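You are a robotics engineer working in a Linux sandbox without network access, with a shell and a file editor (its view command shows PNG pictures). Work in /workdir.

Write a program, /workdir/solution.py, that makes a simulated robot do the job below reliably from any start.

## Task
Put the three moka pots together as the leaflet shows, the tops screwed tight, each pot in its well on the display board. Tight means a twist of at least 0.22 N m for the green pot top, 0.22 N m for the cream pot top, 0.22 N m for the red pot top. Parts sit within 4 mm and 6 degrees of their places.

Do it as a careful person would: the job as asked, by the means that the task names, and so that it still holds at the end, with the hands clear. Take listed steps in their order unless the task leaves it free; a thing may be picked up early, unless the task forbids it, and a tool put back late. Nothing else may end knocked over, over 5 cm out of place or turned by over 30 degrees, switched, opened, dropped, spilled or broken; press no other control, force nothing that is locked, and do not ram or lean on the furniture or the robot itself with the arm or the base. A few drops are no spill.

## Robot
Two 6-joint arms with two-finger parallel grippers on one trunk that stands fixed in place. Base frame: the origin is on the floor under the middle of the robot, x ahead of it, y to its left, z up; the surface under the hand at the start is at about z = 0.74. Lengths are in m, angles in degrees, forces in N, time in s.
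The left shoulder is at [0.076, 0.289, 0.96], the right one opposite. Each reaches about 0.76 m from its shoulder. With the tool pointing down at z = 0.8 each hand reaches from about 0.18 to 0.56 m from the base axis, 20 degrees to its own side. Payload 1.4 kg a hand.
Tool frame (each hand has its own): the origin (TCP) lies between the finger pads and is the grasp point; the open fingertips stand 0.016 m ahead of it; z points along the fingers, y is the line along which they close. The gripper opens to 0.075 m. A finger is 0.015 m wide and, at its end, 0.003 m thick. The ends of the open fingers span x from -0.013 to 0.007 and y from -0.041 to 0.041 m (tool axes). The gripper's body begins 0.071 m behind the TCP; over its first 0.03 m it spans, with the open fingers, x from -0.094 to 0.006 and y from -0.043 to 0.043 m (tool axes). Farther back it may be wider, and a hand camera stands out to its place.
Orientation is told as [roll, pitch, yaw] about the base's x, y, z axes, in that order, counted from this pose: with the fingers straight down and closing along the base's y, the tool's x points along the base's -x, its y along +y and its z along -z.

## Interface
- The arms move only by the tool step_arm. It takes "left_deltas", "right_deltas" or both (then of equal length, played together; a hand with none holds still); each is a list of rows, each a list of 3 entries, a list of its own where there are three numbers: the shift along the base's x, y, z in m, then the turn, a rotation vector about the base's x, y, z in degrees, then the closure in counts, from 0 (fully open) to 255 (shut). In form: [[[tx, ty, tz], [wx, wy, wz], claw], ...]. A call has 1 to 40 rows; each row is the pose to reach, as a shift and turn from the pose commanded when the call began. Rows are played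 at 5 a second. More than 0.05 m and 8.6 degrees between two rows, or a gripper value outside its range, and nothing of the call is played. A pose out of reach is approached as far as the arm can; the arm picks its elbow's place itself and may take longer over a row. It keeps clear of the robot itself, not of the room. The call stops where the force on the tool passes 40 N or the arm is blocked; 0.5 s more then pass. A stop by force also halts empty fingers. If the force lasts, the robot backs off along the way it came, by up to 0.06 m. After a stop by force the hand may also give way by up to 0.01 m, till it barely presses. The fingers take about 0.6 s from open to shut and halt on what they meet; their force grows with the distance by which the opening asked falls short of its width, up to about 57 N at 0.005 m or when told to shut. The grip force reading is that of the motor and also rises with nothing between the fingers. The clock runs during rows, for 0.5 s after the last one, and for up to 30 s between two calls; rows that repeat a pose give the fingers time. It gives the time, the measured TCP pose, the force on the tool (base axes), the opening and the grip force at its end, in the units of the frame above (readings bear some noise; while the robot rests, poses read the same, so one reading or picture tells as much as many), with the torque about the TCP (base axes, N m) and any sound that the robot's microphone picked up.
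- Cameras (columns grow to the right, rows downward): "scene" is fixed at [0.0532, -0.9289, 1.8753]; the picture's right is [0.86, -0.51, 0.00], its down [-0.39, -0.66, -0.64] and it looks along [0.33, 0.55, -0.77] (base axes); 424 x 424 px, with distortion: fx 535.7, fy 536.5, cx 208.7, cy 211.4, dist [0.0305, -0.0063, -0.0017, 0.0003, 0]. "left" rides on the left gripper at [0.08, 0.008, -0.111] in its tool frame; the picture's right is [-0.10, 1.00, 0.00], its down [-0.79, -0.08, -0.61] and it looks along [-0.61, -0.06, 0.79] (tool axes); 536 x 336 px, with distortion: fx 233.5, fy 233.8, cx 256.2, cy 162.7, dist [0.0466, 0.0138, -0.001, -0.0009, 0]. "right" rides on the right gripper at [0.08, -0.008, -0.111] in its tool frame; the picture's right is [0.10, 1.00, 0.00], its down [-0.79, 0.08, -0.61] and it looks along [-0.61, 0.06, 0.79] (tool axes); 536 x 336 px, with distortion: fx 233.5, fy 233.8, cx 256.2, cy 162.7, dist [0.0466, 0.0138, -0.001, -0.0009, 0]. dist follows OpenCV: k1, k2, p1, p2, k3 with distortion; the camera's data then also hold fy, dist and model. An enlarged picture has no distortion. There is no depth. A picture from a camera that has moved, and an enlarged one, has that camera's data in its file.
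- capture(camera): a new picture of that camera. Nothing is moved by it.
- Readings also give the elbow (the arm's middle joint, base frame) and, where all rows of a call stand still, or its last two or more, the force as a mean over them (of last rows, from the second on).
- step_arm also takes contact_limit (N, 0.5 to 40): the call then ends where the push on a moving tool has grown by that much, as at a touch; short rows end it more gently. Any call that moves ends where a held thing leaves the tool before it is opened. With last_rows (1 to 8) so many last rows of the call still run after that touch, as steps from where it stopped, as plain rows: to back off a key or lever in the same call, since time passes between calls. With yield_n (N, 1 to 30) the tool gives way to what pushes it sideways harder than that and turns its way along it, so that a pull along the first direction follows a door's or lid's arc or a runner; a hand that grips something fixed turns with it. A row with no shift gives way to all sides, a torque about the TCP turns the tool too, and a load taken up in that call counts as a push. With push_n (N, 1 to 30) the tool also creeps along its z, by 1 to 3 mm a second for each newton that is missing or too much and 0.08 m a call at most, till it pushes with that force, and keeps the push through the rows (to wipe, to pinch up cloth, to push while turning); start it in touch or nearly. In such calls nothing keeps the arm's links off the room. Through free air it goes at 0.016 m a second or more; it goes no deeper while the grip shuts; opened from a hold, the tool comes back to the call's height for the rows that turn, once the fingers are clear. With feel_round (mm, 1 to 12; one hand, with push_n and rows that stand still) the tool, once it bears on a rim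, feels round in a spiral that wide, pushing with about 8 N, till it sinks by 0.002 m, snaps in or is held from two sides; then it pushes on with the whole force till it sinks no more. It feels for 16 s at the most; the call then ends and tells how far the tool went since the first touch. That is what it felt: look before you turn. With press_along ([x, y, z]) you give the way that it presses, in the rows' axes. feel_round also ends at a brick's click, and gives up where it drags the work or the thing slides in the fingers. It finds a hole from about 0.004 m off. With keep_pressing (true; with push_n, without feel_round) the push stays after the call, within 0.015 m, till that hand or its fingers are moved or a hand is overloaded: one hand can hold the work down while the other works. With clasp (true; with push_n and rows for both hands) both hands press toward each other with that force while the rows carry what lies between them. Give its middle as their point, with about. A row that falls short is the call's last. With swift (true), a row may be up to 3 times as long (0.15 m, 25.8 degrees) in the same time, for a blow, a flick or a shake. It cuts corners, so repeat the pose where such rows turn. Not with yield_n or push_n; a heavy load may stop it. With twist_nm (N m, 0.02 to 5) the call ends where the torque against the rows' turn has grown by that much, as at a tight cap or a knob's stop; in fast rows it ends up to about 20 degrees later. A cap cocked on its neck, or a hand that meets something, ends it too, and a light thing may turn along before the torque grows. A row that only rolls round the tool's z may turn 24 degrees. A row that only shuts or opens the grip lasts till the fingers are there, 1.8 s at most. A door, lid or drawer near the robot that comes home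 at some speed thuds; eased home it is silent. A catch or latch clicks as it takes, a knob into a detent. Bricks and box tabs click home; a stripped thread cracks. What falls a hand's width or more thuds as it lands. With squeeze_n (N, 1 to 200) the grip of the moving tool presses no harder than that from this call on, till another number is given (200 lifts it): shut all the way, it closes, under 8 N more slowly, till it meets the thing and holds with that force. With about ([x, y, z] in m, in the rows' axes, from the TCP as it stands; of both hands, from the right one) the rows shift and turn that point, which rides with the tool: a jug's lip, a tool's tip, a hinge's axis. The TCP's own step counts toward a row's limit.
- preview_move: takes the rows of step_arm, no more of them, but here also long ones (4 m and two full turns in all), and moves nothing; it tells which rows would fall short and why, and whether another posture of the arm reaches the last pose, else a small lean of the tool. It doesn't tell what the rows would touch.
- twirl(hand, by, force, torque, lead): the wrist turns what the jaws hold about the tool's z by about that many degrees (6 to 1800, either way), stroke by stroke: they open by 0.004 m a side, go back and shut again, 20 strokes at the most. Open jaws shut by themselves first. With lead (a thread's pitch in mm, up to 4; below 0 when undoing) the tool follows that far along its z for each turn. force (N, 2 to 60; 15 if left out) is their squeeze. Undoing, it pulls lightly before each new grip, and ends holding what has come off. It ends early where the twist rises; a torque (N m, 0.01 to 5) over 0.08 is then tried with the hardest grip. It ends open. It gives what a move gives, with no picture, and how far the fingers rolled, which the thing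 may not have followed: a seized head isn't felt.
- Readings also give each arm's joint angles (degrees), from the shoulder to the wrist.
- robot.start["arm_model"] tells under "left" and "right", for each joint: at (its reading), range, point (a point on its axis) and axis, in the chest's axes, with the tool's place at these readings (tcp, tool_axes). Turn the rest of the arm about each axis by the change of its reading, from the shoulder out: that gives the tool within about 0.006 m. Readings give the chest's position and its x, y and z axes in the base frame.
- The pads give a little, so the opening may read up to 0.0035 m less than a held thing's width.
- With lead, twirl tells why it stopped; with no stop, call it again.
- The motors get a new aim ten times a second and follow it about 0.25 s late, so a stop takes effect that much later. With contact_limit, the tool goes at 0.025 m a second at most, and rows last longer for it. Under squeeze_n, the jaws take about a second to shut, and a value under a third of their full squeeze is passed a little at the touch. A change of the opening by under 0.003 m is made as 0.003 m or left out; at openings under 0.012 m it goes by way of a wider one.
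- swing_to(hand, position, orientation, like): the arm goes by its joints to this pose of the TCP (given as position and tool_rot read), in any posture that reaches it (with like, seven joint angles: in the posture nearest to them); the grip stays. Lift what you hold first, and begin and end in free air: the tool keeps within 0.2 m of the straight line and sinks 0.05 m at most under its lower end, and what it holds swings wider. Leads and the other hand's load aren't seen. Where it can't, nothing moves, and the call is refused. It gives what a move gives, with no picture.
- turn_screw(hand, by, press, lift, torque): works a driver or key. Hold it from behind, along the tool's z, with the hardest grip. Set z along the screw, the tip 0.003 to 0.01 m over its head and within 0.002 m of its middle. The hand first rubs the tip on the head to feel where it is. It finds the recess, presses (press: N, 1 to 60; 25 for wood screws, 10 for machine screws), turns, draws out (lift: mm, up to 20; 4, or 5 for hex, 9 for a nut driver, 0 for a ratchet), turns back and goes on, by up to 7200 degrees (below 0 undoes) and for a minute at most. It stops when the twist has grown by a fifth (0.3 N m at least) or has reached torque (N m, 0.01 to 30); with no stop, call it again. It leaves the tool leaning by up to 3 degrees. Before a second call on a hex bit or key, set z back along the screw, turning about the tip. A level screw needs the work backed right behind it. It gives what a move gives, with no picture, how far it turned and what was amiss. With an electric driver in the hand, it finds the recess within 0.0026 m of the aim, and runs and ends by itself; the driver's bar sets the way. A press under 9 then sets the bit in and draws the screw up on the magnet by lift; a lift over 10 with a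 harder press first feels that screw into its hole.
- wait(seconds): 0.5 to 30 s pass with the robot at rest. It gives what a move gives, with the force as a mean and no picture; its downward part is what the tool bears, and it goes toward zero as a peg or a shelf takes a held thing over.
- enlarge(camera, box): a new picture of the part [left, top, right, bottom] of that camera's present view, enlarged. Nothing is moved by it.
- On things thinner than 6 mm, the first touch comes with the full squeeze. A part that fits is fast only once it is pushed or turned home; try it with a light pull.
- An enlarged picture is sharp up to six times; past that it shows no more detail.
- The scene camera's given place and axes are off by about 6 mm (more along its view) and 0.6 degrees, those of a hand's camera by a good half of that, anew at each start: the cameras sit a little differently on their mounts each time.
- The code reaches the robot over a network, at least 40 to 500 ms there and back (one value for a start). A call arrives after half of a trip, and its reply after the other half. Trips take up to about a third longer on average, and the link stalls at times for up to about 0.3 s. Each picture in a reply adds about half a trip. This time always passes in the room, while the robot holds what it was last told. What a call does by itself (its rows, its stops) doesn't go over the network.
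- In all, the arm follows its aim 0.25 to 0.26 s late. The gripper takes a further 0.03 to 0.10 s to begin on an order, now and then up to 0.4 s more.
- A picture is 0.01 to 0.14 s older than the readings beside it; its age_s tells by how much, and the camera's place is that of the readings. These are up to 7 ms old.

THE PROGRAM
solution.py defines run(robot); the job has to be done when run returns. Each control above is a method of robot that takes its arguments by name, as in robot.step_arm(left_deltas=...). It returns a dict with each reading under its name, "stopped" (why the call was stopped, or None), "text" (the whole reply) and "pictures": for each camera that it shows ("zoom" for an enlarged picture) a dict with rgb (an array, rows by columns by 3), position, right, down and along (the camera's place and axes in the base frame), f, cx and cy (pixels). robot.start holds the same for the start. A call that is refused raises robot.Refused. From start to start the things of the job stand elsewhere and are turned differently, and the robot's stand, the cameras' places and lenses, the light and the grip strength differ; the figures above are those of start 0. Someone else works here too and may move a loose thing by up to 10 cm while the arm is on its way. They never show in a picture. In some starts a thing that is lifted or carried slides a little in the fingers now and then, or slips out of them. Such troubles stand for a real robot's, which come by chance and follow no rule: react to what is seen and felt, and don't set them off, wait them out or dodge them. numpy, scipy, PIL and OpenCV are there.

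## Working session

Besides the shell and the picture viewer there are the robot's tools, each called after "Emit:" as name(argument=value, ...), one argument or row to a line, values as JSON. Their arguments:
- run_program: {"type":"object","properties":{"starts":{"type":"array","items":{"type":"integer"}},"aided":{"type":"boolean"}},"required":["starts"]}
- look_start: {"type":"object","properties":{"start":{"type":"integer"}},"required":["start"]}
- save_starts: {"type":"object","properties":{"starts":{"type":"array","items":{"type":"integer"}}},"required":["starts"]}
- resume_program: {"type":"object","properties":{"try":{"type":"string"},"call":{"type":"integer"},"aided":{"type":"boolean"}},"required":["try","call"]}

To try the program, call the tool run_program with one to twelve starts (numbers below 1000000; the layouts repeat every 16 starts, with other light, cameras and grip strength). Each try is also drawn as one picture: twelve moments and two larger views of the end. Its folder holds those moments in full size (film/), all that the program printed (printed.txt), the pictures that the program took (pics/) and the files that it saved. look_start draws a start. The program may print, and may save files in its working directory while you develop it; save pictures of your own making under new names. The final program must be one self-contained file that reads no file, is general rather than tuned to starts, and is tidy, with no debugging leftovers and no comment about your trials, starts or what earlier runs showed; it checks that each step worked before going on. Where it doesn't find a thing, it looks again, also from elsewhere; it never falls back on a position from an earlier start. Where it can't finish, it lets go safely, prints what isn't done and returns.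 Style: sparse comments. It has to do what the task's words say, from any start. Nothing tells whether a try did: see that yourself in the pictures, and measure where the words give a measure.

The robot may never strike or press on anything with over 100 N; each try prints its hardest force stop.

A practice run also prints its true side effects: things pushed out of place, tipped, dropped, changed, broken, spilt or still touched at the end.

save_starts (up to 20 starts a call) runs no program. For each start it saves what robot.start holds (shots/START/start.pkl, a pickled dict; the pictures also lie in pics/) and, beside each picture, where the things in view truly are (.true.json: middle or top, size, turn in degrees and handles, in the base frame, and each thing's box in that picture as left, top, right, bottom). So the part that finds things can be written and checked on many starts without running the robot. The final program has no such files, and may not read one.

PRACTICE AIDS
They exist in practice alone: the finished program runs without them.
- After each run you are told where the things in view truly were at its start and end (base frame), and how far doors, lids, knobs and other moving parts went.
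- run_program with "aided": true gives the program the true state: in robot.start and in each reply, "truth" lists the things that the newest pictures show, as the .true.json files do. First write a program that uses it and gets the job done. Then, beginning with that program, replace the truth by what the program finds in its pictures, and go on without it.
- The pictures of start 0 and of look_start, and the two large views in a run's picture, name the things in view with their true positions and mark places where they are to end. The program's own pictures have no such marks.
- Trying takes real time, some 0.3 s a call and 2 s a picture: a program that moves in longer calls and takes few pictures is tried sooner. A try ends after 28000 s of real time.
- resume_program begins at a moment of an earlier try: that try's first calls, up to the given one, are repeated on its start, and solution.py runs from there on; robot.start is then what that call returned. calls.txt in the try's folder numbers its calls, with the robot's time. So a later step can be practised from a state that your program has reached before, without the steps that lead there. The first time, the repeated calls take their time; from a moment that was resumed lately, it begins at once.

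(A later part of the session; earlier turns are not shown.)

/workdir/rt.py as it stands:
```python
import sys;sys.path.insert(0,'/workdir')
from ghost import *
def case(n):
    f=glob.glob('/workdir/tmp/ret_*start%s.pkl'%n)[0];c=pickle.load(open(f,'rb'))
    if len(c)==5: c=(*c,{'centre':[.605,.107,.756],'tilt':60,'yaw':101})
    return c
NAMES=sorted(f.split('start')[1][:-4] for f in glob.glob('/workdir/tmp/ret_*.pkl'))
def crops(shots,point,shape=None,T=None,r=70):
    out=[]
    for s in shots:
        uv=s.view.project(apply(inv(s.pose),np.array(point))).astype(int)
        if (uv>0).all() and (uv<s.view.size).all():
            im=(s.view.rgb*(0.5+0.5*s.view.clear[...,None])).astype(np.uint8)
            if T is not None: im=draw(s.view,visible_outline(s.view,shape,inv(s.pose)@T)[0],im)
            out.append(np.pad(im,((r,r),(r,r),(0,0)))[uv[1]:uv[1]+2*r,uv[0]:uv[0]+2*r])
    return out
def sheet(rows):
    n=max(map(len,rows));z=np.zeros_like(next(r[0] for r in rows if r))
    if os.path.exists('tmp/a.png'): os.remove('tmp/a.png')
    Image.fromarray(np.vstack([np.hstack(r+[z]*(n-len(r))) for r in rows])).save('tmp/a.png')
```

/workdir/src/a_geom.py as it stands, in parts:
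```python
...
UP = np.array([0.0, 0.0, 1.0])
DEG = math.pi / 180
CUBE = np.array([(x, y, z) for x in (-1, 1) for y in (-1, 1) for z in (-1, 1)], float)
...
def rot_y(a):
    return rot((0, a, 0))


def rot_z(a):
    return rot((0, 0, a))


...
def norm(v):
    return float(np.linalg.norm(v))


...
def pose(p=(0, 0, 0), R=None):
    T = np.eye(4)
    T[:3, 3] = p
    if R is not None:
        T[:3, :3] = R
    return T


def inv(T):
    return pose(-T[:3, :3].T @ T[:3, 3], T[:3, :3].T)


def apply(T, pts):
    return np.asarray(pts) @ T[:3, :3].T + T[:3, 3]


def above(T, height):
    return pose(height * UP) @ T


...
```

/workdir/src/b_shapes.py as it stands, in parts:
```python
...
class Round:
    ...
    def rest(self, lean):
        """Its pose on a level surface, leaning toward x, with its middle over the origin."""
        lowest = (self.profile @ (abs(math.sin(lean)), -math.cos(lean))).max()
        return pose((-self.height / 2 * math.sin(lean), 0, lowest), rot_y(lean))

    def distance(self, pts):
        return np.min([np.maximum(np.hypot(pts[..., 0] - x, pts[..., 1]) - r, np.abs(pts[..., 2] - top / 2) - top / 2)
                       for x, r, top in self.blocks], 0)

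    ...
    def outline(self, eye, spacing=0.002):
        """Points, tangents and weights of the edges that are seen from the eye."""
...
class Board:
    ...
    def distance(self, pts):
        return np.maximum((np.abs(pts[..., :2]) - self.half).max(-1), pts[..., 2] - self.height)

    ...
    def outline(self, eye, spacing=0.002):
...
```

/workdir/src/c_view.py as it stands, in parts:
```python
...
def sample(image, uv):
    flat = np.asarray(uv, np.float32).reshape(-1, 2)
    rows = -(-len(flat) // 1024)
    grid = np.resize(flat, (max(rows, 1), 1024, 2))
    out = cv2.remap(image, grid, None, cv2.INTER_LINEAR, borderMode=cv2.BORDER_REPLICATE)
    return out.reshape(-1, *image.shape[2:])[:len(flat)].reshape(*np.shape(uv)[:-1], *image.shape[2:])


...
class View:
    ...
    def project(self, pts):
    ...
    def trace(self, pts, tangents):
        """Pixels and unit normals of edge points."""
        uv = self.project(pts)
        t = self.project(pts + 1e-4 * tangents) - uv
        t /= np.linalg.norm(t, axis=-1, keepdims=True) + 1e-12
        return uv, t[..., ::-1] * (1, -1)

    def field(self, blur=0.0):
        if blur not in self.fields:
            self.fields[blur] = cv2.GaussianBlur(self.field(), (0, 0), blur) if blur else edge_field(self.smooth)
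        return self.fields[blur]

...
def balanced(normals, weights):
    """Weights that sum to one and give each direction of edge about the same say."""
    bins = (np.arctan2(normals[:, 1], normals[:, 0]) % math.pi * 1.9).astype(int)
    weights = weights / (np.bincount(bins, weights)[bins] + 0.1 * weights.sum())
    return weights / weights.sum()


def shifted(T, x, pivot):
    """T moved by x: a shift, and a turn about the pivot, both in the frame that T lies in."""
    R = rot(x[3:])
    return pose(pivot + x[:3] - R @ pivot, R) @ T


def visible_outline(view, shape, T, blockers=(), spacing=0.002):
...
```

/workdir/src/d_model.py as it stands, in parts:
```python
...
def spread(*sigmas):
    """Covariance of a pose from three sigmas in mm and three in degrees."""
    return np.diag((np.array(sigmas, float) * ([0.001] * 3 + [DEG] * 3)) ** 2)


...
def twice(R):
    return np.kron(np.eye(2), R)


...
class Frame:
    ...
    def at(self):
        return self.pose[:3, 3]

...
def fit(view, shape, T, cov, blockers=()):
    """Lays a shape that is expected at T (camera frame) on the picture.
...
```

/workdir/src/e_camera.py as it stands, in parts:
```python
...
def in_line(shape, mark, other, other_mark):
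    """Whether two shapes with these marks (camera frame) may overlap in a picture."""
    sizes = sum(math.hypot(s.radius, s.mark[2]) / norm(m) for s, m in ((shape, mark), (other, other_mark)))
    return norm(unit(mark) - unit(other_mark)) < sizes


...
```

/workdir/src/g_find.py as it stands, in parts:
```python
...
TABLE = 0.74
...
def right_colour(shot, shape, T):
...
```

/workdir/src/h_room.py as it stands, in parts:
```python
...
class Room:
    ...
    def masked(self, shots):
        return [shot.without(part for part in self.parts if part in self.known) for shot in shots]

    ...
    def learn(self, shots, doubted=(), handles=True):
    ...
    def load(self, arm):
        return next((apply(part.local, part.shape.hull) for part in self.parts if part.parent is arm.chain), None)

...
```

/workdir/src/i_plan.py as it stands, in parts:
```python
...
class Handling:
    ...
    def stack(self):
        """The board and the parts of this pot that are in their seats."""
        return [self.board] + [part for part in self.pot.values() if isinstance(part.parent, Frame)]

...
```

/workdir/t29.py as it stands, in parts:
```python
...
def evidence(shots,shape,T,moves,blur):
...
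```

```bash
cd /workdir && ./build.sh && cmp solution.py tmp/final_candidate1.py; cat off.py ghost.py t25.py t26.py t30.py; ls tmp/ret_* tmp/gs_* | wc -l; nproc; free -g; df -h . | tail -1
```

```text
1818 solution.py
import glob,pickle,time,sys,json
for f in sorted(glob.glob('/workdir/src/*.py')): exec(compile(open(f).read(),f,'exec'))
from mont import mont
np.set_printoptions(precision=2,suppress=True,linewidth=190)
def tsize(n): return 0 if ('small' in n or 'green' in n) else 1 if ('medium' in n or 'cream' in n) else 2
def tshape(n): return Board() if 'board' in n else Round(n.split()[-1],tsize(n))
def tpose(t):
    c=np.array(t['centre']);c[2]=t['foot_top_z'][0];R=rot_z(t['yaw']*DEG)
    if 'pot top' in t['name']: c-=R@(.011,0,0)
    return pose(c,R)
def rd(r,h): return pose(r[h+'_position'],Rotation.from_euler('xyz',r[h+'_tool_rot'],degrees=True).as_matrix())
def draw(view,pts,im=None,s=1,col=(0,255,255)):
    if im is None: im=cv2.resize(view.rgb.astype(np.uint8),None,fx=s,fy=s,interpolation=cv2.INTER_CUBIC)
    for u in np.round((view.project(pts)+.5)*s-.5).astype(int):
        if 0<=u[0]<im.shape[1] and 0<=u[1]<im.shape[0]: im[u[1],u[0]]=col
    return im
def unpack(p):
    v=View(p);v.clear=p['clear'].astype(np.float32);return v
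def survey(k):
    d=pickle.load(open(glob.glob(f'/workdir/runs/01[67]_start{k}/survey.pkl')[0],'rb'))
    d['truth']={tshape(t['name']).name:tpose(t) for t in json.load(open(f'/workdir/shots/{k%16}/pics/000_scene.true.json'))['things']}
    return d
class Fake:
    def __init__(s,start): s.start=start
def setup(k,calib=False):
    d=survey(k);E=Filter();arms={h:Arm(Fake(d['start']),E,h) for h in ('left','right')};v=unpack(d['mosaic'])
    sc=Camera(E,None,'scene').put(v.given,spread(6,6,6,.5,.5,.5))
    for a,q in zip(arms.values(),d['q']): v.cover([apply(inv(v.given),c) for c in a.solids(q)])
    shots=[Shot(v,sc)]
    for h,gap,p in d['hand']:
        a=arms[h];a.camera.picture=lambda box=None:View(p);shots.append(Shot(a.picture(),a.camera))
    T={s.name:Frame(E,s) for s in [Board()]+[Round(kd,i) for kd in KINDS for i in range(3)]}
    if calib:
        for n,t in T.items(): t.put(d['truth'][n],spread(1,1,.3,.05,.05,.5 if t.shape.kind=='board' else 0))
        d['sights']=[s.observe(list(T.values())) for s in shots]
    return d,E,arms,shots,T
cv2.setNumThreads(1)
# replay of a clean run from its pictures alone (needs shots/N/start.pkl)
import sys;sys.path.insert(0,'/workdir')
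from rep import *
import off
class Ghost:
    class Refused(Exception): pass
    def __init__(s,d,upto):
        s.start=pickle.load(open('/workdir/shots/%s/start.pkl'%d.split('start')[1],'rb'));s.upto=upto;s.p=0
        s.files=sorted([f for f in glob.glob(f'/workdir/runs/{d}/pics/*.png') if not os.path.basename(f).startswith('000_')],key=lambda f:int(os.path.basename(f).split('_')[0]))
        s.last={k:v for k,v in s.start.items() if k!='pictures'};s.last.update(stopped=None,text='');s.width=0
    def step_arm(s,**k):
        h='left' if 'left_deltas' in k else 'right';a=s.job.room.arms[h=='right'];t,w,c=k[h+'_deltas'][-1]
        s.last[h+'_position']=a.command[:3,3]+t
        s.last[h+'_tool_rot']=Rotation.from_matrix(rot(np.array(w)*DEG)@a.command[:3,:3]).as_euler('xyz',True)
        s.last[h+'_finger_gap']=s.width-.001 if c==255 else .075*(1-c/255)
        return s.last
    def capture(s,camera,box=None):
        if s.p>=s.upto: raise End
        f=s.files[s.p];s.p+=1
        return {'pictures':{'zoom' if box else camera:{**json.load(open(f[:-3]+'json')),'rgb':np.array(Image.open(f).convert('RGB'))}}}
    enlarge=capture
def ghost(d,upto):
    R=Ghost(d,upto);R.job=job=Job(R);hold=Job.hold
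    def H(j,arm,how): R.width=how.width;hold(j,arm,how)
    Job.hold=H
    return R,job
# saves the state at each retrieve of a run: tmp/ret_RUN_p.pkl
from ghost import *
d=sys.argv[1]
if os.path.exists(f'runs/{d}/rec.pkl'):
    R=Replay(d,int(sys.argv[2]))
else: R,job=ghost(d,int(sys.argv[2]))
ret=Room.retrieve
def Rt(room,shots,part,seat,under):
    for s in shots: s.view.fields.clear()
    pickle.dump((room,shots,part,seat,under),open(f'tmp/ret_{d}_{R.p}.pkl','wb'))
    ret(room,shots,part,seat,under);print(R.p,part.shape.name,part in room.known,part.at*1e3,math.acos(part.pose[2,2])/DEG)
Room.retrieve=Rt
lk=Room.look
def L(room,arm,at,box=None):
    q=lk(room,arm,at,box)
    if R.p>44: print(R.p,at[0].shape.name,'%.2f'%q,at[0].at*1e3)
    return q
Room.look=L
try: job.work()
except End: pass
# saves the state at each retrieve of a dev run with drops: tmp/ret_RUN_p.pkl (+ truth)
import sys;sys.path.insert(0,'/workdir')
from rep import *
import off
exec(open('/workdir/dev.py').read(),off.__dict__)
if os.environ.get('X'): exec(open('/workdir/'+os.environ['X']).read(),off.__dict__)
d=sys.argv[1];R=Replay(d,1000)
R.swing_to=lambda **k:R.last
ret=Room.retrieve
def Rt(room,shots,part,seat,under):
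    for s in shots: s.view.fields.clear()
    holders=[room,room.scene,*room.arms,*[a.camera for a in room.arms]];old=[h.robot for h in holders]
    for h in holders: h.robot=Fake(R.start)
    pickle.dump((room,shots,part,seat,under,off._S.truth.get(part.shape.name)),open(f'/workdir/tmp/ret_{d}_{R.p}.pkl','wb'))
    for h,o in zip(holders,old): h.robot=o
    ret(room,shots,part,seat,under);print(d,R.p,off._cmp(part),flush=True)
Room.retrieve=Rt
os.chdir('/tmp')
try: off.run(R)
except End: pass
from t29 import *
rows=[]
for n in sys.argv[1:]:
    room,shots,part,seat,under,tr=case(n);room.learn(shots);M=room.masked(shots);rest=[(s.view,inv(s.pose)) for s in M]
    d=lambda T:norm(apply(T,part.shape.height/2*UP)-tr['centre'])*1e3
    P=[polish(rest,part.shape,T) for T in pickle.load(open(f'tmp/gs_{n}.pkl','rb'))];P.sort(key=lambda p:-p[0]/(p[1]+1))
    for p in [p for p in P if d(p[2])<22][:1]+[p for p in P if d(p[2])>30][:1]:
        T=p[2];rows.append(crops(M,apply(T,part.shape.mark/2),part.shape,T,60));sk=apply(T,part.shape.skin)
        print(n,['%.2f/%.1f'%(s[0]/w,w) for s,w in (evidence([r],part.shape,T,np.zeros((1,6)),0) for r in rest) if w],'low %.1f pen %.1f'%(sk[:,2].min()*1e3,1e3*min(o.shape.distance(apply(inv(o.pose),sk)).min() for o in room.known)))
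sheet([[cv2.resize(x,None,fx=1.5,fy=1.5,interpolation=cv2.INTER_NEAREST) for x in r] for r in rows])
42
2
               total        used        free      shared  buff/cache   available
Mem:               3           0           2           0           0           3
Swap:              0           0           0
/dev/vda        252G  4.4G   77G   6% /
```

```bash
cd /workdir && cat dev.py x_drop.py; cat t28.py; ls runs | tail -40
```

```text
# ======================= development harness (not part of the solution)
import pickle,time,traceback,sys
np.set_printoptions(precision=1,suppress=True,linewidth=220,sign=' ')
cv2.setNumThreads(1)
def _tname(n):
    k=n.split()[-1]
    if k=='board': return 'display board'
    if k not in KINDS: return n
    return n.split()[0]+' '+k
def _tpose(t):
    c=np.array(t['centre']);c[2]=t['foot_top_z'][0];R=rot_z(t['yaw']*DEG)
    if 'pot top' in t['name']: c-=R@(.011,0,0)
    return pose(c,R)
class Spy:
    def __init__(s,robot): s.r=robot;s.start=robot.start;s.Refused=robot.Refused;s.truth={};s.n=0;s.pics=0;s.t=0;s.rec=[];s.note(s.start)
    def note(s,r):
        t=r.get('truth');s.t=r.get('t',s.t)
        if t:
            for x in (t['things'] if isinstance(t,dict) else t): s.truth[_tname(x['name'])]=x
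        extra={k:v for k,v in r.items() if not k.startswith(('left','right','chest')) and k not in('t','text','pictures','truth','arm_model','stops so far') and v}
        if extra: LOG('EVENT',extra)
        return r
    def __getattr__(s,k):
        def f(**kw):
            s.n+=1;r=getattr(s.r,k)(**kw);s.pics+=bool(r.get('pictures'))
            s.rec.append((k,kw,{**r,'pictures':{c:{**p,'rgb':s.pics} for c,p in r.get('pictures',{}).items()}}))
            return s.note(r)
        return f
_log=[];_S=None
def LOG(*a):
    _log.append(('#%d p%d t%.0f '%(_S.n,_S.pics,_S.t) if _S else '')+' '.join(map(str,a)))
def _wrap(cls,name,before=None,after=None):
    f=getattr(cls,name)
    def g(*a,**k):
        if before: before(*a,**k)
        try: r=f(*a,**k)
        except Trouble as e:
            if not getattr(e,'told',0): e.told=1;LOG('TROUBLE in',name,e)
            raise
        if after: after(r,*a,**k)
        return r
    setattr(cls,name,g)
def _tilt(T): return math.acos(min(1,T[2,2]))/DEG
def _cmp(t):
    tr=_S.truth.get(t.shape.name);s='%s %s tilt %.1f'%(t.shape.name,t.at*1e3,_tilt(t.pose))+(' yaw %.0f'%(yaw_of(t.pose)/DEG) if t.shape.kind in('top','board','boiler') else '')
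    if tr: s+=' | err %s tilt %s yaw %.0f'%((t.at-_tpose(tr)[:3,3])*1e3,tr['tilt'],tr['yaw'])
    return s
def _arm(a): return '%s lag %s %.1f F %s Tz %.2f gap %.1f'%(a.name[0],(a.read[:3,3]-a.command[:3,3])*1e3,rotvec(a.read[:3,:3]@a.command[:3,:3].T)[2]/DEG,a.force,a.torque[2],a.gap*1e3)
_sights={};_tw=[]
def _learned(r,room,*a,**k): _sights.clear();_sights.update(r)
def _looked(r,room,arm,at,box=None):
    for t in at: t is room.board and _sights.get(t,(0,))[0]>.5 or LOG('  see','%.2f %.2f'%_sights.get(t,(0,0))[:2],_cmp(t),'slid %s'%(motion(_ih[0],t.local,np.array([0,0,-.012]))*([1e3]*3+[1/DEG]*3))[:5] if t.held else '')
    bad=[t.shape.name+' %.2f'%s.quality for t,s in _sights.items() if s.share>.5 and not s.credible]
    if bad or not at: LOG('  credible',sum(s.credible for s in _sights.values()),'doubt',bad)
def _identified(r,room,shots,wanted,*a):
    e={t.shape.name:(t.at-_tpose(_S.truth[t.shape.name])[:3,3])*1e3 for t in wanted if t in room.known and t.shape.name in _S.truth}
    LOG('identify',len(shots),'missing',[t.shape.name for t in wanted if t not in room.known],'WRONG '*any(norm(v)>25 for v in e.values())+str([n for n,v in e.items() if norm(v)>25]),'median err',np.median(list(e.values()),0) if e else '')
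def _stroked(r,j,arm,how,*a):
    b=_S.truth.get(how.base.shape.name);LOG(' stroke',' '.join('%.0f'%(x/DEG) for x in a[:2]),'%.2f'%r,*_tw[1:],'press %.0f'%(how.press*1e3),'boiler yaw before',b and b['yaw'])
def _sits(r,how,*a,**k):
    off=how.misfit(*a,**k)[0]
    if norm(off)<.03 and not how.part.held: LOG(' seated' if r else ' NOT SEATED',how.part.shape.name,off*1e3,'%.1f'%_tilt(inv(how.base.pose)@how.part.pose),'base',_cmp(how.base))
_rc={};_limit=[6,12]
def _recov(j,arm,how):
    LOG('RECOVER');_rc[how.part]=_rc.get(how.part,0)+1
    if _rc[how.part]>=_limit[0]: how.failures=99
    if sum(_rc.values())>_limit[1]: raise RuntimeError('dev abort')
_wrap(Room,'learn',None,_learned);_wrap(Room,'look',None,_looked);_wrap(Room,'identify',None,_identified)
_wrap(Planner,'taking',None,lambda p,j,how:LOG('PICK',how.part.shape.name,p.arm.name,'tilt %.0f yaw %.0f cost %.0f'%(p.tilt/DEG,p.yaw/DEG,p.cost)))
_wrap(Planner,'putting',None,lambda p,j,*a:LOG(' put',p[0] and (p[0][0]*1e3,round(p[0][1]/DEG)),'yaw %.0f'%(p[1]/DEG)))
_wrap(Room,'retrieve',None,lambda r,room,shots,t,*s:LOG('retrieve',t in room.known,_cmp(t)))
_wrap(Handling,'sits',None,_sits);_wrap(Job,'mount');_wrap(Job,'recover',_recov);_wrap(Job,'look_round',lambda j,p:LOG('FIND',p*1e3));_wrap(Job,'set_down',lambda *a:LOG('EVENT set down'))
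_wrap(Job,'stroke',lambda *a:_tw.clear(),_stroked);_wrap(Job,'turn',lambda j,how,**k:LOG('TURN',how.part.shape.name))
_wrap(Arm,'play',None,lambda r,a,*x,**k:_tw.append('%.2f/%.1f/%.0f'%(a.torque[2],rotvec(a.read[:3,:3]@a.command[:3,:3].T)[2]/DEG,a.force[2])))
_wrap(Arm,'creep',None,lambda r,a,T,**k:LOG('  creep miss',(a.pose[:3,3]-T[:3,3])*1e3,_arm(a)))
_wrap(Arm,'stir',None,lambda r,a,*x:LOG('  STIR',_arm(a)))
_wrap(Job,'hold',None,lambda r,j,a,how:LOG('  hold %.1f'%((a.gap-how.width)*1e3),_arm(a)))
_ih=[np.eye(4)]
_wrap(Job,'pick',None,lambda r,j,how:_ih.__setitem__(0,how.part.local.copy()))
_wrap(Job,'check',lambda j,a,how,*x:abs(a.gap-_g[0])>.0005 and (LOG('  GAP %.1f -> %.1f'%(_g[0]*1e3,a.gap*1e3)),_g.__setitem__(0,a.gap)));_g=[0]
_wrap(Job,'hold',None,lambda r,j,a,how:_g.__setitem__(0,a.gap));_wrap(Job,'press_home',lambda *a:LOG('EVENT press home'))
_judge=judge;_sc=[]
def judge(shots,shape,T,*a):
    s=_judge(shots,shape,T,*a);t=_S.truth.get(shape.name)
    if t: _sc.append((s,norm(apply(T,shape.mark/2)-t['centre'])*1e3,_tilt(T)))
    return s
_wrap(Room,'retrieve',lambda *a:_sc.clear(),lambda *a:LOG('scores',*['%.2f d%.0f t%.0f;'%s for s in sorted(_sc)[::-1][:2]+[s for s in sorted(_sc)[::-1] if s[1]>30][:1]]))
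def _verdict():
    T=_S.truth;b=T.get('display board');out=[]
    for i in range(3 if b else 0):
        w=apply(_tpose(b),Board.wells[i]);h=.752+.052+.008*i
        for k,z in zip(KINDS,(.752,.7612,h-.0016,h-.01,h-.01+.061+.008*i)):
            t=T[Round(k,i).name];d=(_tpose(t)[:3,3]-(*w[:2],z))*1e3
            if KINDS.index(k)>KINDS.index(UPTO): continue
            if norm(d)>3.3 or t['tilt']>3 or (k=='top' and abs(wrap((t['yaw']-b['yaw'])*DEG))>4*DEG): out.append('%s %s tilt %s yaw %.0f'%(Round(k,i).name,d,t['tilt'],t['yaw']-b['yaw']))
    return out
UPTO='lid';_run=run
def run(robot):
    global _S
    _S=Spy(robot);t0=time.process_time()
    try: _run(_S)
    except Exception: LOG('CRASH',traceback.format_exc());print(traceback.format_exc()[-500:])
    LOG('END cpu %.0f'%(time.process_time()-t0),_verdict());open('log.txt','w').write('\n'.join(_log)+'\n')
    pickle.dump((_S.start,_S.rec),open('rec.pkl','wb'))

# dev only: lets parts fall on purpose, to practise the recovery
DROP={'funnel'};UPTO='funnel'
_limit[:]=5,25
_dropped=set();_place=Job.place;_next=Job.next_step
def _dropping(j,arm,how):
    if how.part.shape.kind in DROP and how not in _dropped:
        _dropped.add(how);rng=np.random.default_rng(int(abs(arm.pose[0,3])*1e6))
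        d=(how.seat()-how.part.at)*(1,1,0);s=rng.uniform(0,1);T=pose(d*s*max(0,1-.09/norm(d)))@arm.pose
        T=above(T,max(0,rng.uniform(.785,.84)-how.part.at[2]))
        with contextlib.suppress(Trouble): j.travel(arm,T)
        LOG('EVENT DROP',how.part.shape.name,how.part.at*1e3)
        arm.grip(how.free);arm.grip(Gripper.opening if how.inside else 0)
        raise Stopped('let fall on purpose')
    return _place(j,arm,how)
Job.place=_dropping
def _nx(j):
    how=_next(j)
    return how if how and KINDS.index(how.part.shape.kind)<=KINDS.index(UPTO) else None
Job.next_step=_nx
# caches the raw guesses of each case
from rt import *
for n in NAMES[int(sys.argv[1])::2]:
    room,shots,part,seat,under,tr=case(n)
    if tr['tilt']<5: continue
    room.learn(shots);rest=room.masked(shots)
    postures=[*itertools.product(part.shape.leans,(0,Board.height)),(18*DEG,0),(35*DEG,0)]
    G=[T for lean,foot in postures for T in lying_guesses(rest,part.shape,lean,(*part.at[:2],TABLE+foot))]
    pickle.dump(G,open(f'tmp/gs_{n}.pkl','wb'))
028_start100
028_start101
028_start96
028_start97
028_start98
028_start99
029_start102
029_start103
029_start104
029_start105
029_start106
029_start107
029_start108
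030_start112
030_start118
030_start119
030_start120
030_start121
030_start122
031_start120
031_start123
031_start124
032_start125
032_start126
032_start127
032_start129
032_start130
032_start136
033_start131
033_start132
033_start133
033_start134
033_start137
033_start138
034_start139
034_start140
034_start141
034_start142
034_start143
034_start144
```

```bash
cd /workdir && cat > t31.py <<'EOF'
from t29 import *
def lift(shape,T): return above(T,max(0,TABLE-0.002-apply(T,shape.skin)[:,2].min()))
def polish2(shots,shape,T):
    rng=np.random.default_rng(0)
    for blur,scale in ((2.2,1),(2.2,.7),(1.5,.5),(1.5,.35),(0.9,.25),(0.9,.15),(0.9,.1)):
        moves=rng.normal(size=(200,6))*scale*np.array([.004]*3+[10*DEG]*3);moves[0]=0
        s,seen=evidence(shots,shape,T,moves,blur);T=lift(shape,shifted(T,moves[np.argsort(-s)[:4]].mean(0),apply(T,shape.mark/2)))
    return T
def details(shots,M,shape,T,others,slack):
    cov=spread(slack,slack,slack/2,0,0,0);out=[]
    for full,shot in zip(shots,M):
        back=inv(shot.pose);W=twice(back[:3,:3]);mark=apply(back@T,shape.mark)
        blockers=[(o.shape,back@o.pose) for o in others if in_line(shape,mark,o.shape,apply(back@o.pose,o.mark))]
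        r=fit(shot.view,shape,back@T,W@cov@W.T,blockers)
        sh=visible_outline(full.view,shape,back@T,blockers)[3];sh0=visible_outline(full.view,shape,back@T)[3]
        out.append((r.quality if r else 0,r.share if r else 0,sh,sh0,min(1,0.001*shot.view.focal[0]/norm(mark)),right_colour(shot,shape,T)))
    return np.array(out)
if __name__=='__main__':
  for f in sorted(glob.glob('tmp/gs_*.pkl'))[int(sys.argv[1])::2]:
    n=f[7:-4];room,shots,part,seat,under,tr=case(n);room.learn(shots);M=room.masked(shots);rest=[(s.view,inv(s.pose)) for s in M];t0=time.time()
    d=lambda T:norm(apply(T,part.shape.height/2*UP)-tr['centre'])*1e3
    rows=[]
    for T0 in pickle.load(open(f,'rb')):
        T=polish2(rest,part.shape,T0);sk=apply(T,part.shape.skin)
        rows.append(dict(T=T,d=d(T),d0=d(T0),low=sk[:,2].min(),pen=min(o.shape.distance(apply(inv(o.pose),sk)).min() for o in room.known),
          D={s:details(shots,M,part.shape,T,room.known,s) for s in (0.5,1,2)}))
    pickle.dump(rows,open(f'tmp/det_{n}.pkl','wb'));print(n,part.shape.name,tr['tilt'],'%.0fs'%(time.time()-t0),flush=True)
EOF
export OMP_NUM_THREADS=1; (python t31.py 0 > tmp/o0 2>&1 & python t31.py 1 > tmp/o1 2>&1; wait); cat tmp/o0 tmp/o1
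```

```text
103_60 large funnel 62 17s
103_93 small funnel 73 11s
104_76 small funnel 72 16s
107_105 medium funnel 52 13s
107_95 medium funnel 52 17s
108_51 large funnel 60 18s
108_85 small funnel 49 15s
141_56 medium funnel 60 16s
103_76 medium funnel 60 23s
104_48 large funnel 41 16s
105_69 medium funnel 61 21s
107_69 medium funnel 53 17s
108_109 large funnel 60 12s
108_63 medium funnel 88 17s
108_99 large funnel 60 16s
```

```bash
cd /workdir && cat > t32.py <<'EOF'
import pickle,glob,numpy as np,math
C={f[8:-4]:pickle.load(open(f,'rb')) for f in sorted(glob.glob('tmp/det_*.pkl'))}
def score(r,s,a,b,w0,pen):
    q,sh,full,raw,res,col=r['D'][s].T
    if r['pen']<pen: return 0
    return (q*sh*res*np.where(col>0,1,.4)).sum()/(w0+(res*(sh+a*np.maximum(full-sh,0)+b*np.maximum(raw-full,0))).sum())
def run(*p,show=False):
    ms=[]
    for n,rows in C.items():
        g=max([(score(r,*p),i) for i,r in enumerate(rows) if r['d']<15],default=(0,0));b=max((score(r,*p),i) for i,r in enumerate(rows) if r['d']>25)
        ms.append((g[0],b[0]))
        if show:
            G,B=rows[g[1]],rows[b[1]]
            print(n,'good %.2f d%.0f t%.0f low%.0f pen%.0f | bad %.2f d%.0f t%.0f low%.0f pen%.0f'%(g[0],G['d'],math.degrees(math.acos(G['T'][2,2])),G['low']*1e3,G['pen']*1e3,b[0],B['d'],math.degrees(math.acos(B['T'][2,2])),B['low']*1e3,B['pen']*1e3),'min d0 %.0f'%min(r['d0'] for r in rows))
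    ms=np.array(ms);print(p,'wrong',(ms[:,0]<ms[:,1]).sum(),'ratios',np.round(np.sort(ms[:,0]/ms[:,1]),2),'max bad %.2f'%ms[:,1].max())
for s in (.5,1,2):
    for a,b in((0,0),(.5,.25),(1,.5)):
        for w0 in (.3,1): run(s,a,b,w0,-1)
run(1,.5,.25,1,-1,show=True)
EOF
python t32.py
```

```text
(0.5, 0, 0, 0.3, -1) wrong 8 ratios [0.   0.   0.   0.   0.   0.   0.   0.   1.17 1.35 1.68 1.89 1.97 2.33
 2.36] max bad 0.45
(0.5, 0, 0, 1, -1) wrong 8 ratios [0.   0.   0.   0.   0.   0.   0.   0.   1.17 1.32 1.97 2.15 2.18 2.37
 2.7 ] max bad 0.36
(0.5, 0.5, 0.25, 0.3, -1) wrong 8 ratios [0.   0.   0.   0.   0.   0.   0.   0.   1.12 1.5  2.32 2.36 2.5  2.55
 2.78] max bad 0.38
(0.5, 0.5, 0.25, 1, -1) wrong 8 ratios [0.   0.   0.   0.   0.   0.   0.   0.   1.12 1.45 2.29 2.41 2.5  2.54
 2.78] max bad 0.33
(0.5, 1, 0.5, 0.3, -1) wrong 8 ratios [0.   0.   0.   0.   0.   0.   0.   0.   1.09 1.65 2.17 2.48 2.74 2.78
 2.83] max bad 0.35
(0.5, 1, 0.5, 1, -1) wrong 8 ratios [0.   0.   0.   0.   0.   0.   0.   0.   1.09 1.58 2.16 2.48 2.71 2.78
 2.84] max bad 0.31
(1, 0, 0, 0.3, -1) wrong 8 ratios [0.   0.   0.   0.   0.   0.   0.   0.   1.23 1.47 1.66 1.7  1.77 2.11
 2.13] max bad 0.46
(1, 0, 0, 1, -1) wrong 8 ratios [0.   0.   0.   0.   0.   0.   0.   0.   1.19 1.47 1.85 1.86 2.12 2.14
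 2.48] max bad 0.38
(1, 0.5, 0.25, 0.3, -1) wrong 8 ratios [0.   0.   0.   0.   0.   0.   0.   0.   1.36 1.43 2.12 2.25 2.29 2.35
 2.74] max bad 0.38
(1, 0.5, 0.25, 1, -1) wrong 8 ratios [0.   0.   0.   0.   0.   0.   0.   0.   1.31 1.44 2.1  2.29 2.3  2.35
 2.74] max bad 0.34
(1, 1, 0.5, 0.3, -1) wrong 8 ratios [0.   0.   0.   0.   0.   0.   0.   0.   1.41 1.49 2.01 2.34 2.48 2.74
 2.74] max bad 0.36
(1, 1, 0.5, 1, -1) wrong 8 ratios [0.   0.   0.   0.   0.   0.   0.   0.   1.42 1.43 1.99 2.34 2.46 2.74
 2.74] max bad 0.32
(2, 0, 0, 0.3, -1) wrong 8 ratios [0.   0.   0.   0.   0.   0.   0.   0.   1.24 1.57 1.58 1.61 1.74 1.8
 2.07] max bad 0.48
(2, 0, 0, 1, -1) wrong 8 ratios [0.   0.   0.   0.   0.   0.   0.   0.   1.2  1.57 1.76 1.82 2.   2.08
 2.13] max bad 0.40
(2, 0.5, 0.25, 0.3, -1) wrong 8 ratios [0.   0.   0.   0.   0.   0.   0.   0.   1.36 1.53 1.82 2.18 2.24 2.28
 2.68] max bad 0.40
(2, 0.5, 0.25, 1, -1) wrong 8 ratios [0.   0.   0.   0.   0.   0.   0.   0.   1.31 1.53 1.8  2.22 2.24 2.28
 2.68] max bad 0.35
(2, 1, 0.5, 0.3, -1) wrong 8 ratios [0.   0.   0.   0.   0.   0.   0.   0.   1.49 1.5  1.73 2.27 2.27 2.62
 2.68] max bad 0.37
(2, 1, 0.5, 1, -1) wrong 8 ratios [0.   0.   0.   0.   0.   0.   0.   0.   1.42 1.5  1.72 2.27 2.27 2.62
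 2.68] max bad 0.33
103_60 good 0.58 d3 t61 low740 pen22 | bad 0.25 d53 t56 low748 pen-4 min d0 4
103_76 good 0.70 d3 t60 low740 pen7 | bad 0.25 d36 t34 low739 pen2 min d0 1
103_93 good 0.58 d2 t73 low739 pen4 | bad 0.25 d46 t62 low739 pen6 min d0 3
104_48 good 0.00 d67 t69 low738 pen-3 | bad 0.34 d84 t56 low738 pen-2 min d0 40
104_76 good 0.55 d4 t72 low740 pen-15 | bad 0.26 d106 t115 low738 pen2 min d0 3
105_69 good 0.65 d7 t61 low739 pen12 | bad 0.28 d41 t56 low750 pen-3 min d0 4
107_105 good 0.00 d21 t83 low738 pen-3 | bad 0.19 d263 t85 low754 pen5 min d0 18
107_69 good 0.00 d92 t60 low740 pen-7 | bad 0.32 d105 t60 low752 pen-6 min d0 23
107_95 good 0.00 d95 t64 low739 pen-10 | bad 0.23 d92 t60 low738 pen-6 min d0 29
108_109 good 0.00 d69 t88 low738 pen-4 | bad 0.19 d58 t69 low738 pen-4 min d0 60
108_51 good 0.00 d72 t59 low738 pen-3 | bad 0.21 d72 t63 low738 pen-3 min d0 37
108_63 good 0.00 d56 t77 low740 pen44 | bad 0.27 d91 t59 low750 pen-3 min d0 15
108_85 good 0.47 d14 t51 low751 pen-3 | bad 0.33 d27 t45 low739 pen-3 min d0 12
108_99 good 0.00 d18 t60 low746 pen-3 | bad 0.29 d82 t125 low738 pen13 min d0 19
141_56 good 0.41 d10 t62 low740 pen20 | bad 0.32 d251 t55 low758 pen-4 min d0 14
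(1, 0.5, 0.25, 1, -1) wrong 8 ratios [0.   0.   0.   0.   0.   0.   0.   0.   1.31 1.44 2.1  2.29 2.3  2.35
 2.74] max bad 0.34
```

```bash
cd /workdir && cat > t33.py <<'EOF'
from rt import *
rows=[]
for n in sys.argv[1:]:
    room,shots,part,seat,under,tr=case(n);room.learn(shots);M=room.masked(shots)
    print(n,part.shape.name,tr['centre'],tr['tilt'],tr['yaw'],'last',part.at*1e3,len(shots))
    rows.append(crops(M,tr['centre'],r=80))
sheet(rows)
EOF
OMP_NUM_THREADS=1 python t33.py 104_48 107_69 107_95 108_51 108_63 108_99 108_109
```

```text
104_48 large funnel [0.452, 0.01, 0.771] 41 109.0 last [426.44  51.63 740.  ] 8
107_69 medium funnel [0.51, -0.071, 0.765] 53 -93.0 last [488.54 -17.81 740.  ] 8
107_95 medium funnel [0.511, -0.069, 0.765] 52 -99.0 last [ 505.07 -104.36  738.65] 8
108_51 large funnel [0.423, 0.042, 0.765] 60 -151.0 last [404.58 117.8  740.  ] 8
108_63 medium funnel [0.484, 0.127, 0.765] 88 -91.0 last [466.2  142.99 740.  ] 8
108_99 large funnel [0.424, 0.041, 0.765] 60 -152.0 last [444.87 -50.04 732.71] 8
108_109 large funnel [0.424, 0.041, 0.765] 60 -152.0 last [261.24 -43.18 755.59] 8
```

View /workdir/tmp/a.png

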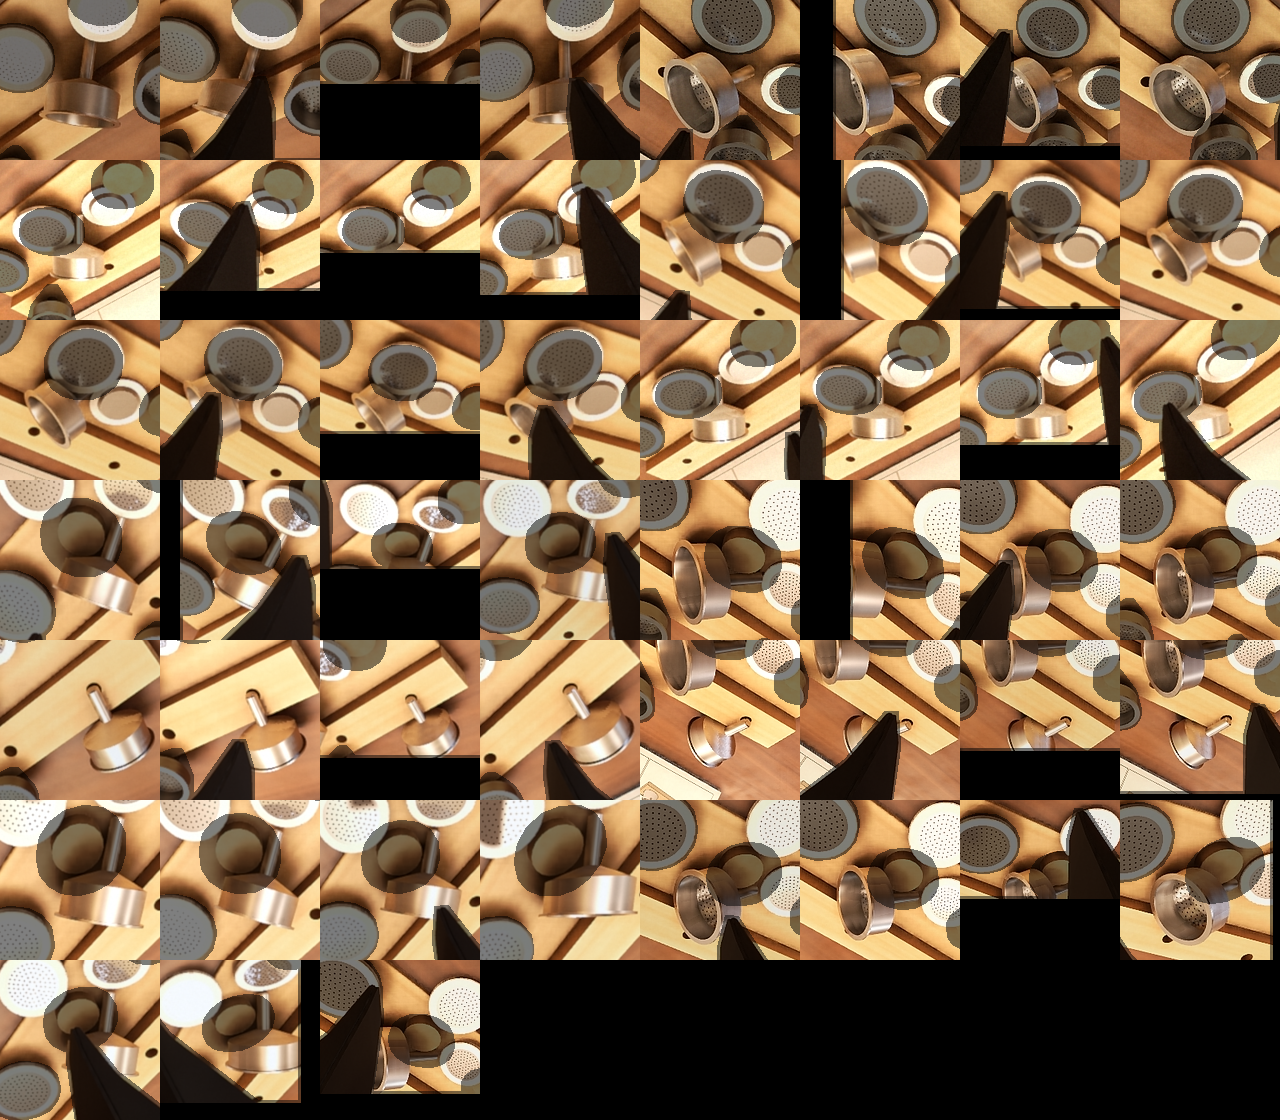

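```bash
cd /workdir && cat > t34.py <<'EOF'
from t31 import *
for f in sorted(glob.glob('tmp/gs_*.pkl'))[int(sys.argv[1])::2]:
    n=f[7:-4];room,shots,part,seat,under,tr=case(n);room.learn(shots);M=room.masked(shots);rest=[(s.view,inv(s.pose)) for s in M];t0=time.time()
    sh=part.shape;out=[]
    for yaw in range(0,360,20):
      for dx in (CUBE[[0,3,5,6]]*.005):
        T=pose(tr['centre']+dx,rot_z(yaw*DEG)@rot_y(tr['tilt']*DEG))@pose(-sh.height*.5*UP)
        T=polish2(rest,sh,polish2(rest,sh,T));s,w=evidence(rest,sh,T,np.zeros((1,6)),0.9);out.append((s[0]/(w+1),T))
    s,T=max(out,key=lambda o:o[0]);q,shr,full,raw,res,col=details(shots,M,sh,T,room.known,1).T
    pickle.dump(T,open(f'tmp/true_{n}.pkl','wb'))
    print(n,'%.2f'%s,'judge %.2f'%((q*shr*res).sum()/(1+(res*(shr+.5*(full-shr))).sum())),'off',(apply(T,sh.height/2*UP)-tr['centre'])*1e3,'tilt %.0f/%.0f low %.0f'%(math.acos(T[2,2])/DEG,tr['tilt'],apply(T,sh.skin)[:,2].min()*1e3),q,flush=True)
EOF
export OMP_NUM_THREADS=1; (python t34.py 0 > tmp/o0 2>&1 & python t34.py 1 > tmp/o1 2>&1; wait); sort tmp/o0 tmp/o1
```

```text
103_60 0.43 judge 0.58 off [-2.51  0.77 -0.01] tilt 62/62 low 740 [0.73 0.73 0.66 0.63 0.59 0.63 0.68 0.68]
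103_76 0.51 judge 0.70 off [-2.91  0.31 -0.03] tilt 60/60 low 739 [0.76 0.75 0.72 0.85 0.82 0.82 0.77 0.77]
103_93 0.43 judge 0.59 off [-1.99  0.32 -1.07] tilt 73/73 low 739 [0.65 0.7  0.62 0.54 0.71 0.65 0.63 0.78]
104_48 0.41 judge 0.59 off [1.36 2.95 0.07] tilt 41/41 low 746 [0.6  0.39 0.77 0.6  0.84 0.86 0.83 0.82]
104_76 0.36 judge 0.56 off [ 0.54  3.7  -0.85] tilt 72/72 low 740 [0.81 0.79 0.73 0.73 0.62 0.67 0.54 0.65]
105_69 0.48 judge 0.65 off [-2.92  6.11 -0.24] tilt 61/61 low 739 [0.75 0.74 0.73 0.82 0.74 0.76 0.69 0.64]
107_105 0.30 judge 0.39 off [ 2.41 -5.57 -0.09] tilt 51/52 low 745 [0.53 0.43 0.   0.54 0.56 0.5  0.   0.72]
107_69 0.31 judge 0.39 off [ 1.54 -5.57 -0.82] tilt 52/53 low 745 [0.55 0.   0.   0.45 0.49 0.51 0.64 0.56]
107_95 0.33 judge 0.43 off [ 2.18 -5.57 -0.49] tilt 52/52 low 745 [0.58 0.42 0.48 0.67 0.58 0.53 0.46 0.51]
108_109 0.26 judge 0.35 off [ 9.36 16.9  -1.36] tilt 61/60 low 745 [0.34 0.69 0.55 0.   0.83 0.   0.   0.  ]
108_51 0.37 judge 0.51 off [10.   15.63 -0.31] tilt 60/60 low 746 [0.73 0.6  0.   0.56 0.73 0.97 0.72 0.73]
108_63 0.34 judge 0.43 off [ 6.99 16.39  0.8 ] tilt 87/88 low 741 [0.56 0.51 0.52 0.53 0.54 0.45 0.41 0.45]
108_85 0.45 judge 0.55 off [ 8.98 15.97  0.25] tilt 49/49 low 745 [0.82 0.81 0.73 0.76 0.76 0.78 0.79 0.74]
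108_99 0.37 judge 0.52 off [ 9.08 16.21 -0.68] tilt 60/60 low 745 [0.77 0.55 0.66 0.59 0.67 0.69 0.56 0.71]
141_56 0.29 judge 0.43 off [-5.9  -8.17  0.88] tilt 61/60 low 740 [0.57 0.55 0.   0.   0.51 0.49 0.   0.54]
```

```bash
cd /workdir && cat > t35.py <<'EOF'
from t31 import *
def lattice(*axes): return np.stack(np.meshgrid(*axes),-1).reshape(-1,len(axes))
def coarse(shots,shape,near):
    tiles=lattice(*[0.05*np.arange(-3,4)]*2,0)+near;steps=lattice(*[0.003*np.arange(-8,9)]*2,(0,.008,.018));out=[]
    for tile in tiles:
        seen=[(view,back,view.project(apply(back,tile+steps+.02*UP)),view.project(apply(back,tile+.02*UP))) for view,back in shots]
        seen=[(v,b,(s-c).astype(np.float32),sample(v.clear,s)) for v,b,s,c in seen if sample(v.clear,s).any()]
        for yaw,lean in lattice(range(0,360,15),(20,40,60,75,90))*DEG:
            T,score,w=pose(tile,rot_z(yaw))@shape.rest(lean),np.zeros(len(steps)),np.zeros(len(steps))
            for view,back,shifts,clear in seen:
                P=back@T;pts,tangents,weights=shape.outline(inv(P)[:3,3],0.005)
                uv,normals=view.trace(apply(P,pts),tangents@P[:3,:3].T);b=balanced(normals,weights)
                f=sample(view.fc,uv.astype(np.float32)+shifts[:,None]);nx,ny=normals.T
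                score+=f[...,0]@((nx*nx-ny*ny)*b)+f[...,1]@(2*nx*ny*b);w+=f[...,2]@b
            out.append([(s.max(),pose(steps[s.argmax()])@T) for s in (score,score/(w+1),score/(w+3))])
    return out
if __name__=='__main__':
  for f in sorted(glob.glob('tmp/gs_*.pkl'))[int(sys.argv[1])::2]:
    n=f[7:-4];room,shots,part,seat,under,tr=case(n);room.learn(shots);M=room.masked(shots);rest=[(s.view,inv(s.pose)) for s in M];t0=time.time()
    for v,b in rest: v.fc=np.dstack([v.field(1.5),v.clear])*v.clear[...,None]
    G=coarse(rest,part.shape,(*part.at[:2],TABLE));t1=time.time()-t0;TT=pickle.load(open(f'tmp/true_{n}.pkl','rb'))
    pickle.dump(G,open(f'tmp/co_{n}.pkl','wb'))
    d=lambda T:max(norm(apply(T,p)-apply(TT,p)) for p in (0*UP,part.shape.mark))*1e3
    txt=''
    for k in range(3):
        L=sorted((g[k] for g in G),key=lambda g:-g[0]);txt+=' | '+str([i for i,(s,T) in enumerate(L) if d(T)<14][:3])
    print(n,txt,'%.0fs'%t1,flush=True)
EOF
export OMP_NUM_THREADS=1; (python t35.py 0 > tmp/o0 2>&1 & python t35.py 1 > tmp/o1 2>&1; wait); sort tmp/o0 tmp/o1
```

```text
Still running in the background as job /tmp/bash_jobs.1000/ded176ce31e2 (pid 5001).
```

```bash
cd /workdir && sort tmp/o0 tmp/o1
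```

```text
103_60  | [0, 1, 102] | [0, 10, 517] | [0, 1, 339] 83s
103_76  | [0, 1, 5] | [0, 3, 33] | [0, 1, 15] 70s
103_93  | [0, 1, 2] | [0, 56, 88] | [0, 5, 14] 65s
104_48  | [0, 5, 6] | [0, 16, 18] | [0, 6, 9] 82s
104_76  | [0, 2, 36] | [12, 16, 259] | [1, 3, 115] 66s
105_69  | [0, 1, 2] | [0, 2, 20] | [0, 1, 2] 80s
107_105  | [532, 547, 595] | [480, 500, 523] | [433, 470, 485] 80s
107_69  | [179, 724, 750] | [217, 789, 941] | [166, 617, 721] 82s
107_95  | [160, 659, 875] | [378, 640, 922] | [262, 630, 809] 78s
108_109  | [331] | [73, 382] | [86, 380] 80s
108_51  | [0, 30, 105] | [3, 39, 154] | [0, 30, 121] 87s
108_63  | [0, 1, 2] | [0, 1, 2] | [0, 1, 2] 78s
108_85  | [0, 2, 3] | [0, 1, 2] | [0, 1, 2] 68s
108_99  | [0, 39, 92] | [0, 180, 294] | [0, 117, 183] 87s
141_56  | [3, 220, 316] | [2, 311, 357] | [0, 242, 290] 73s
```

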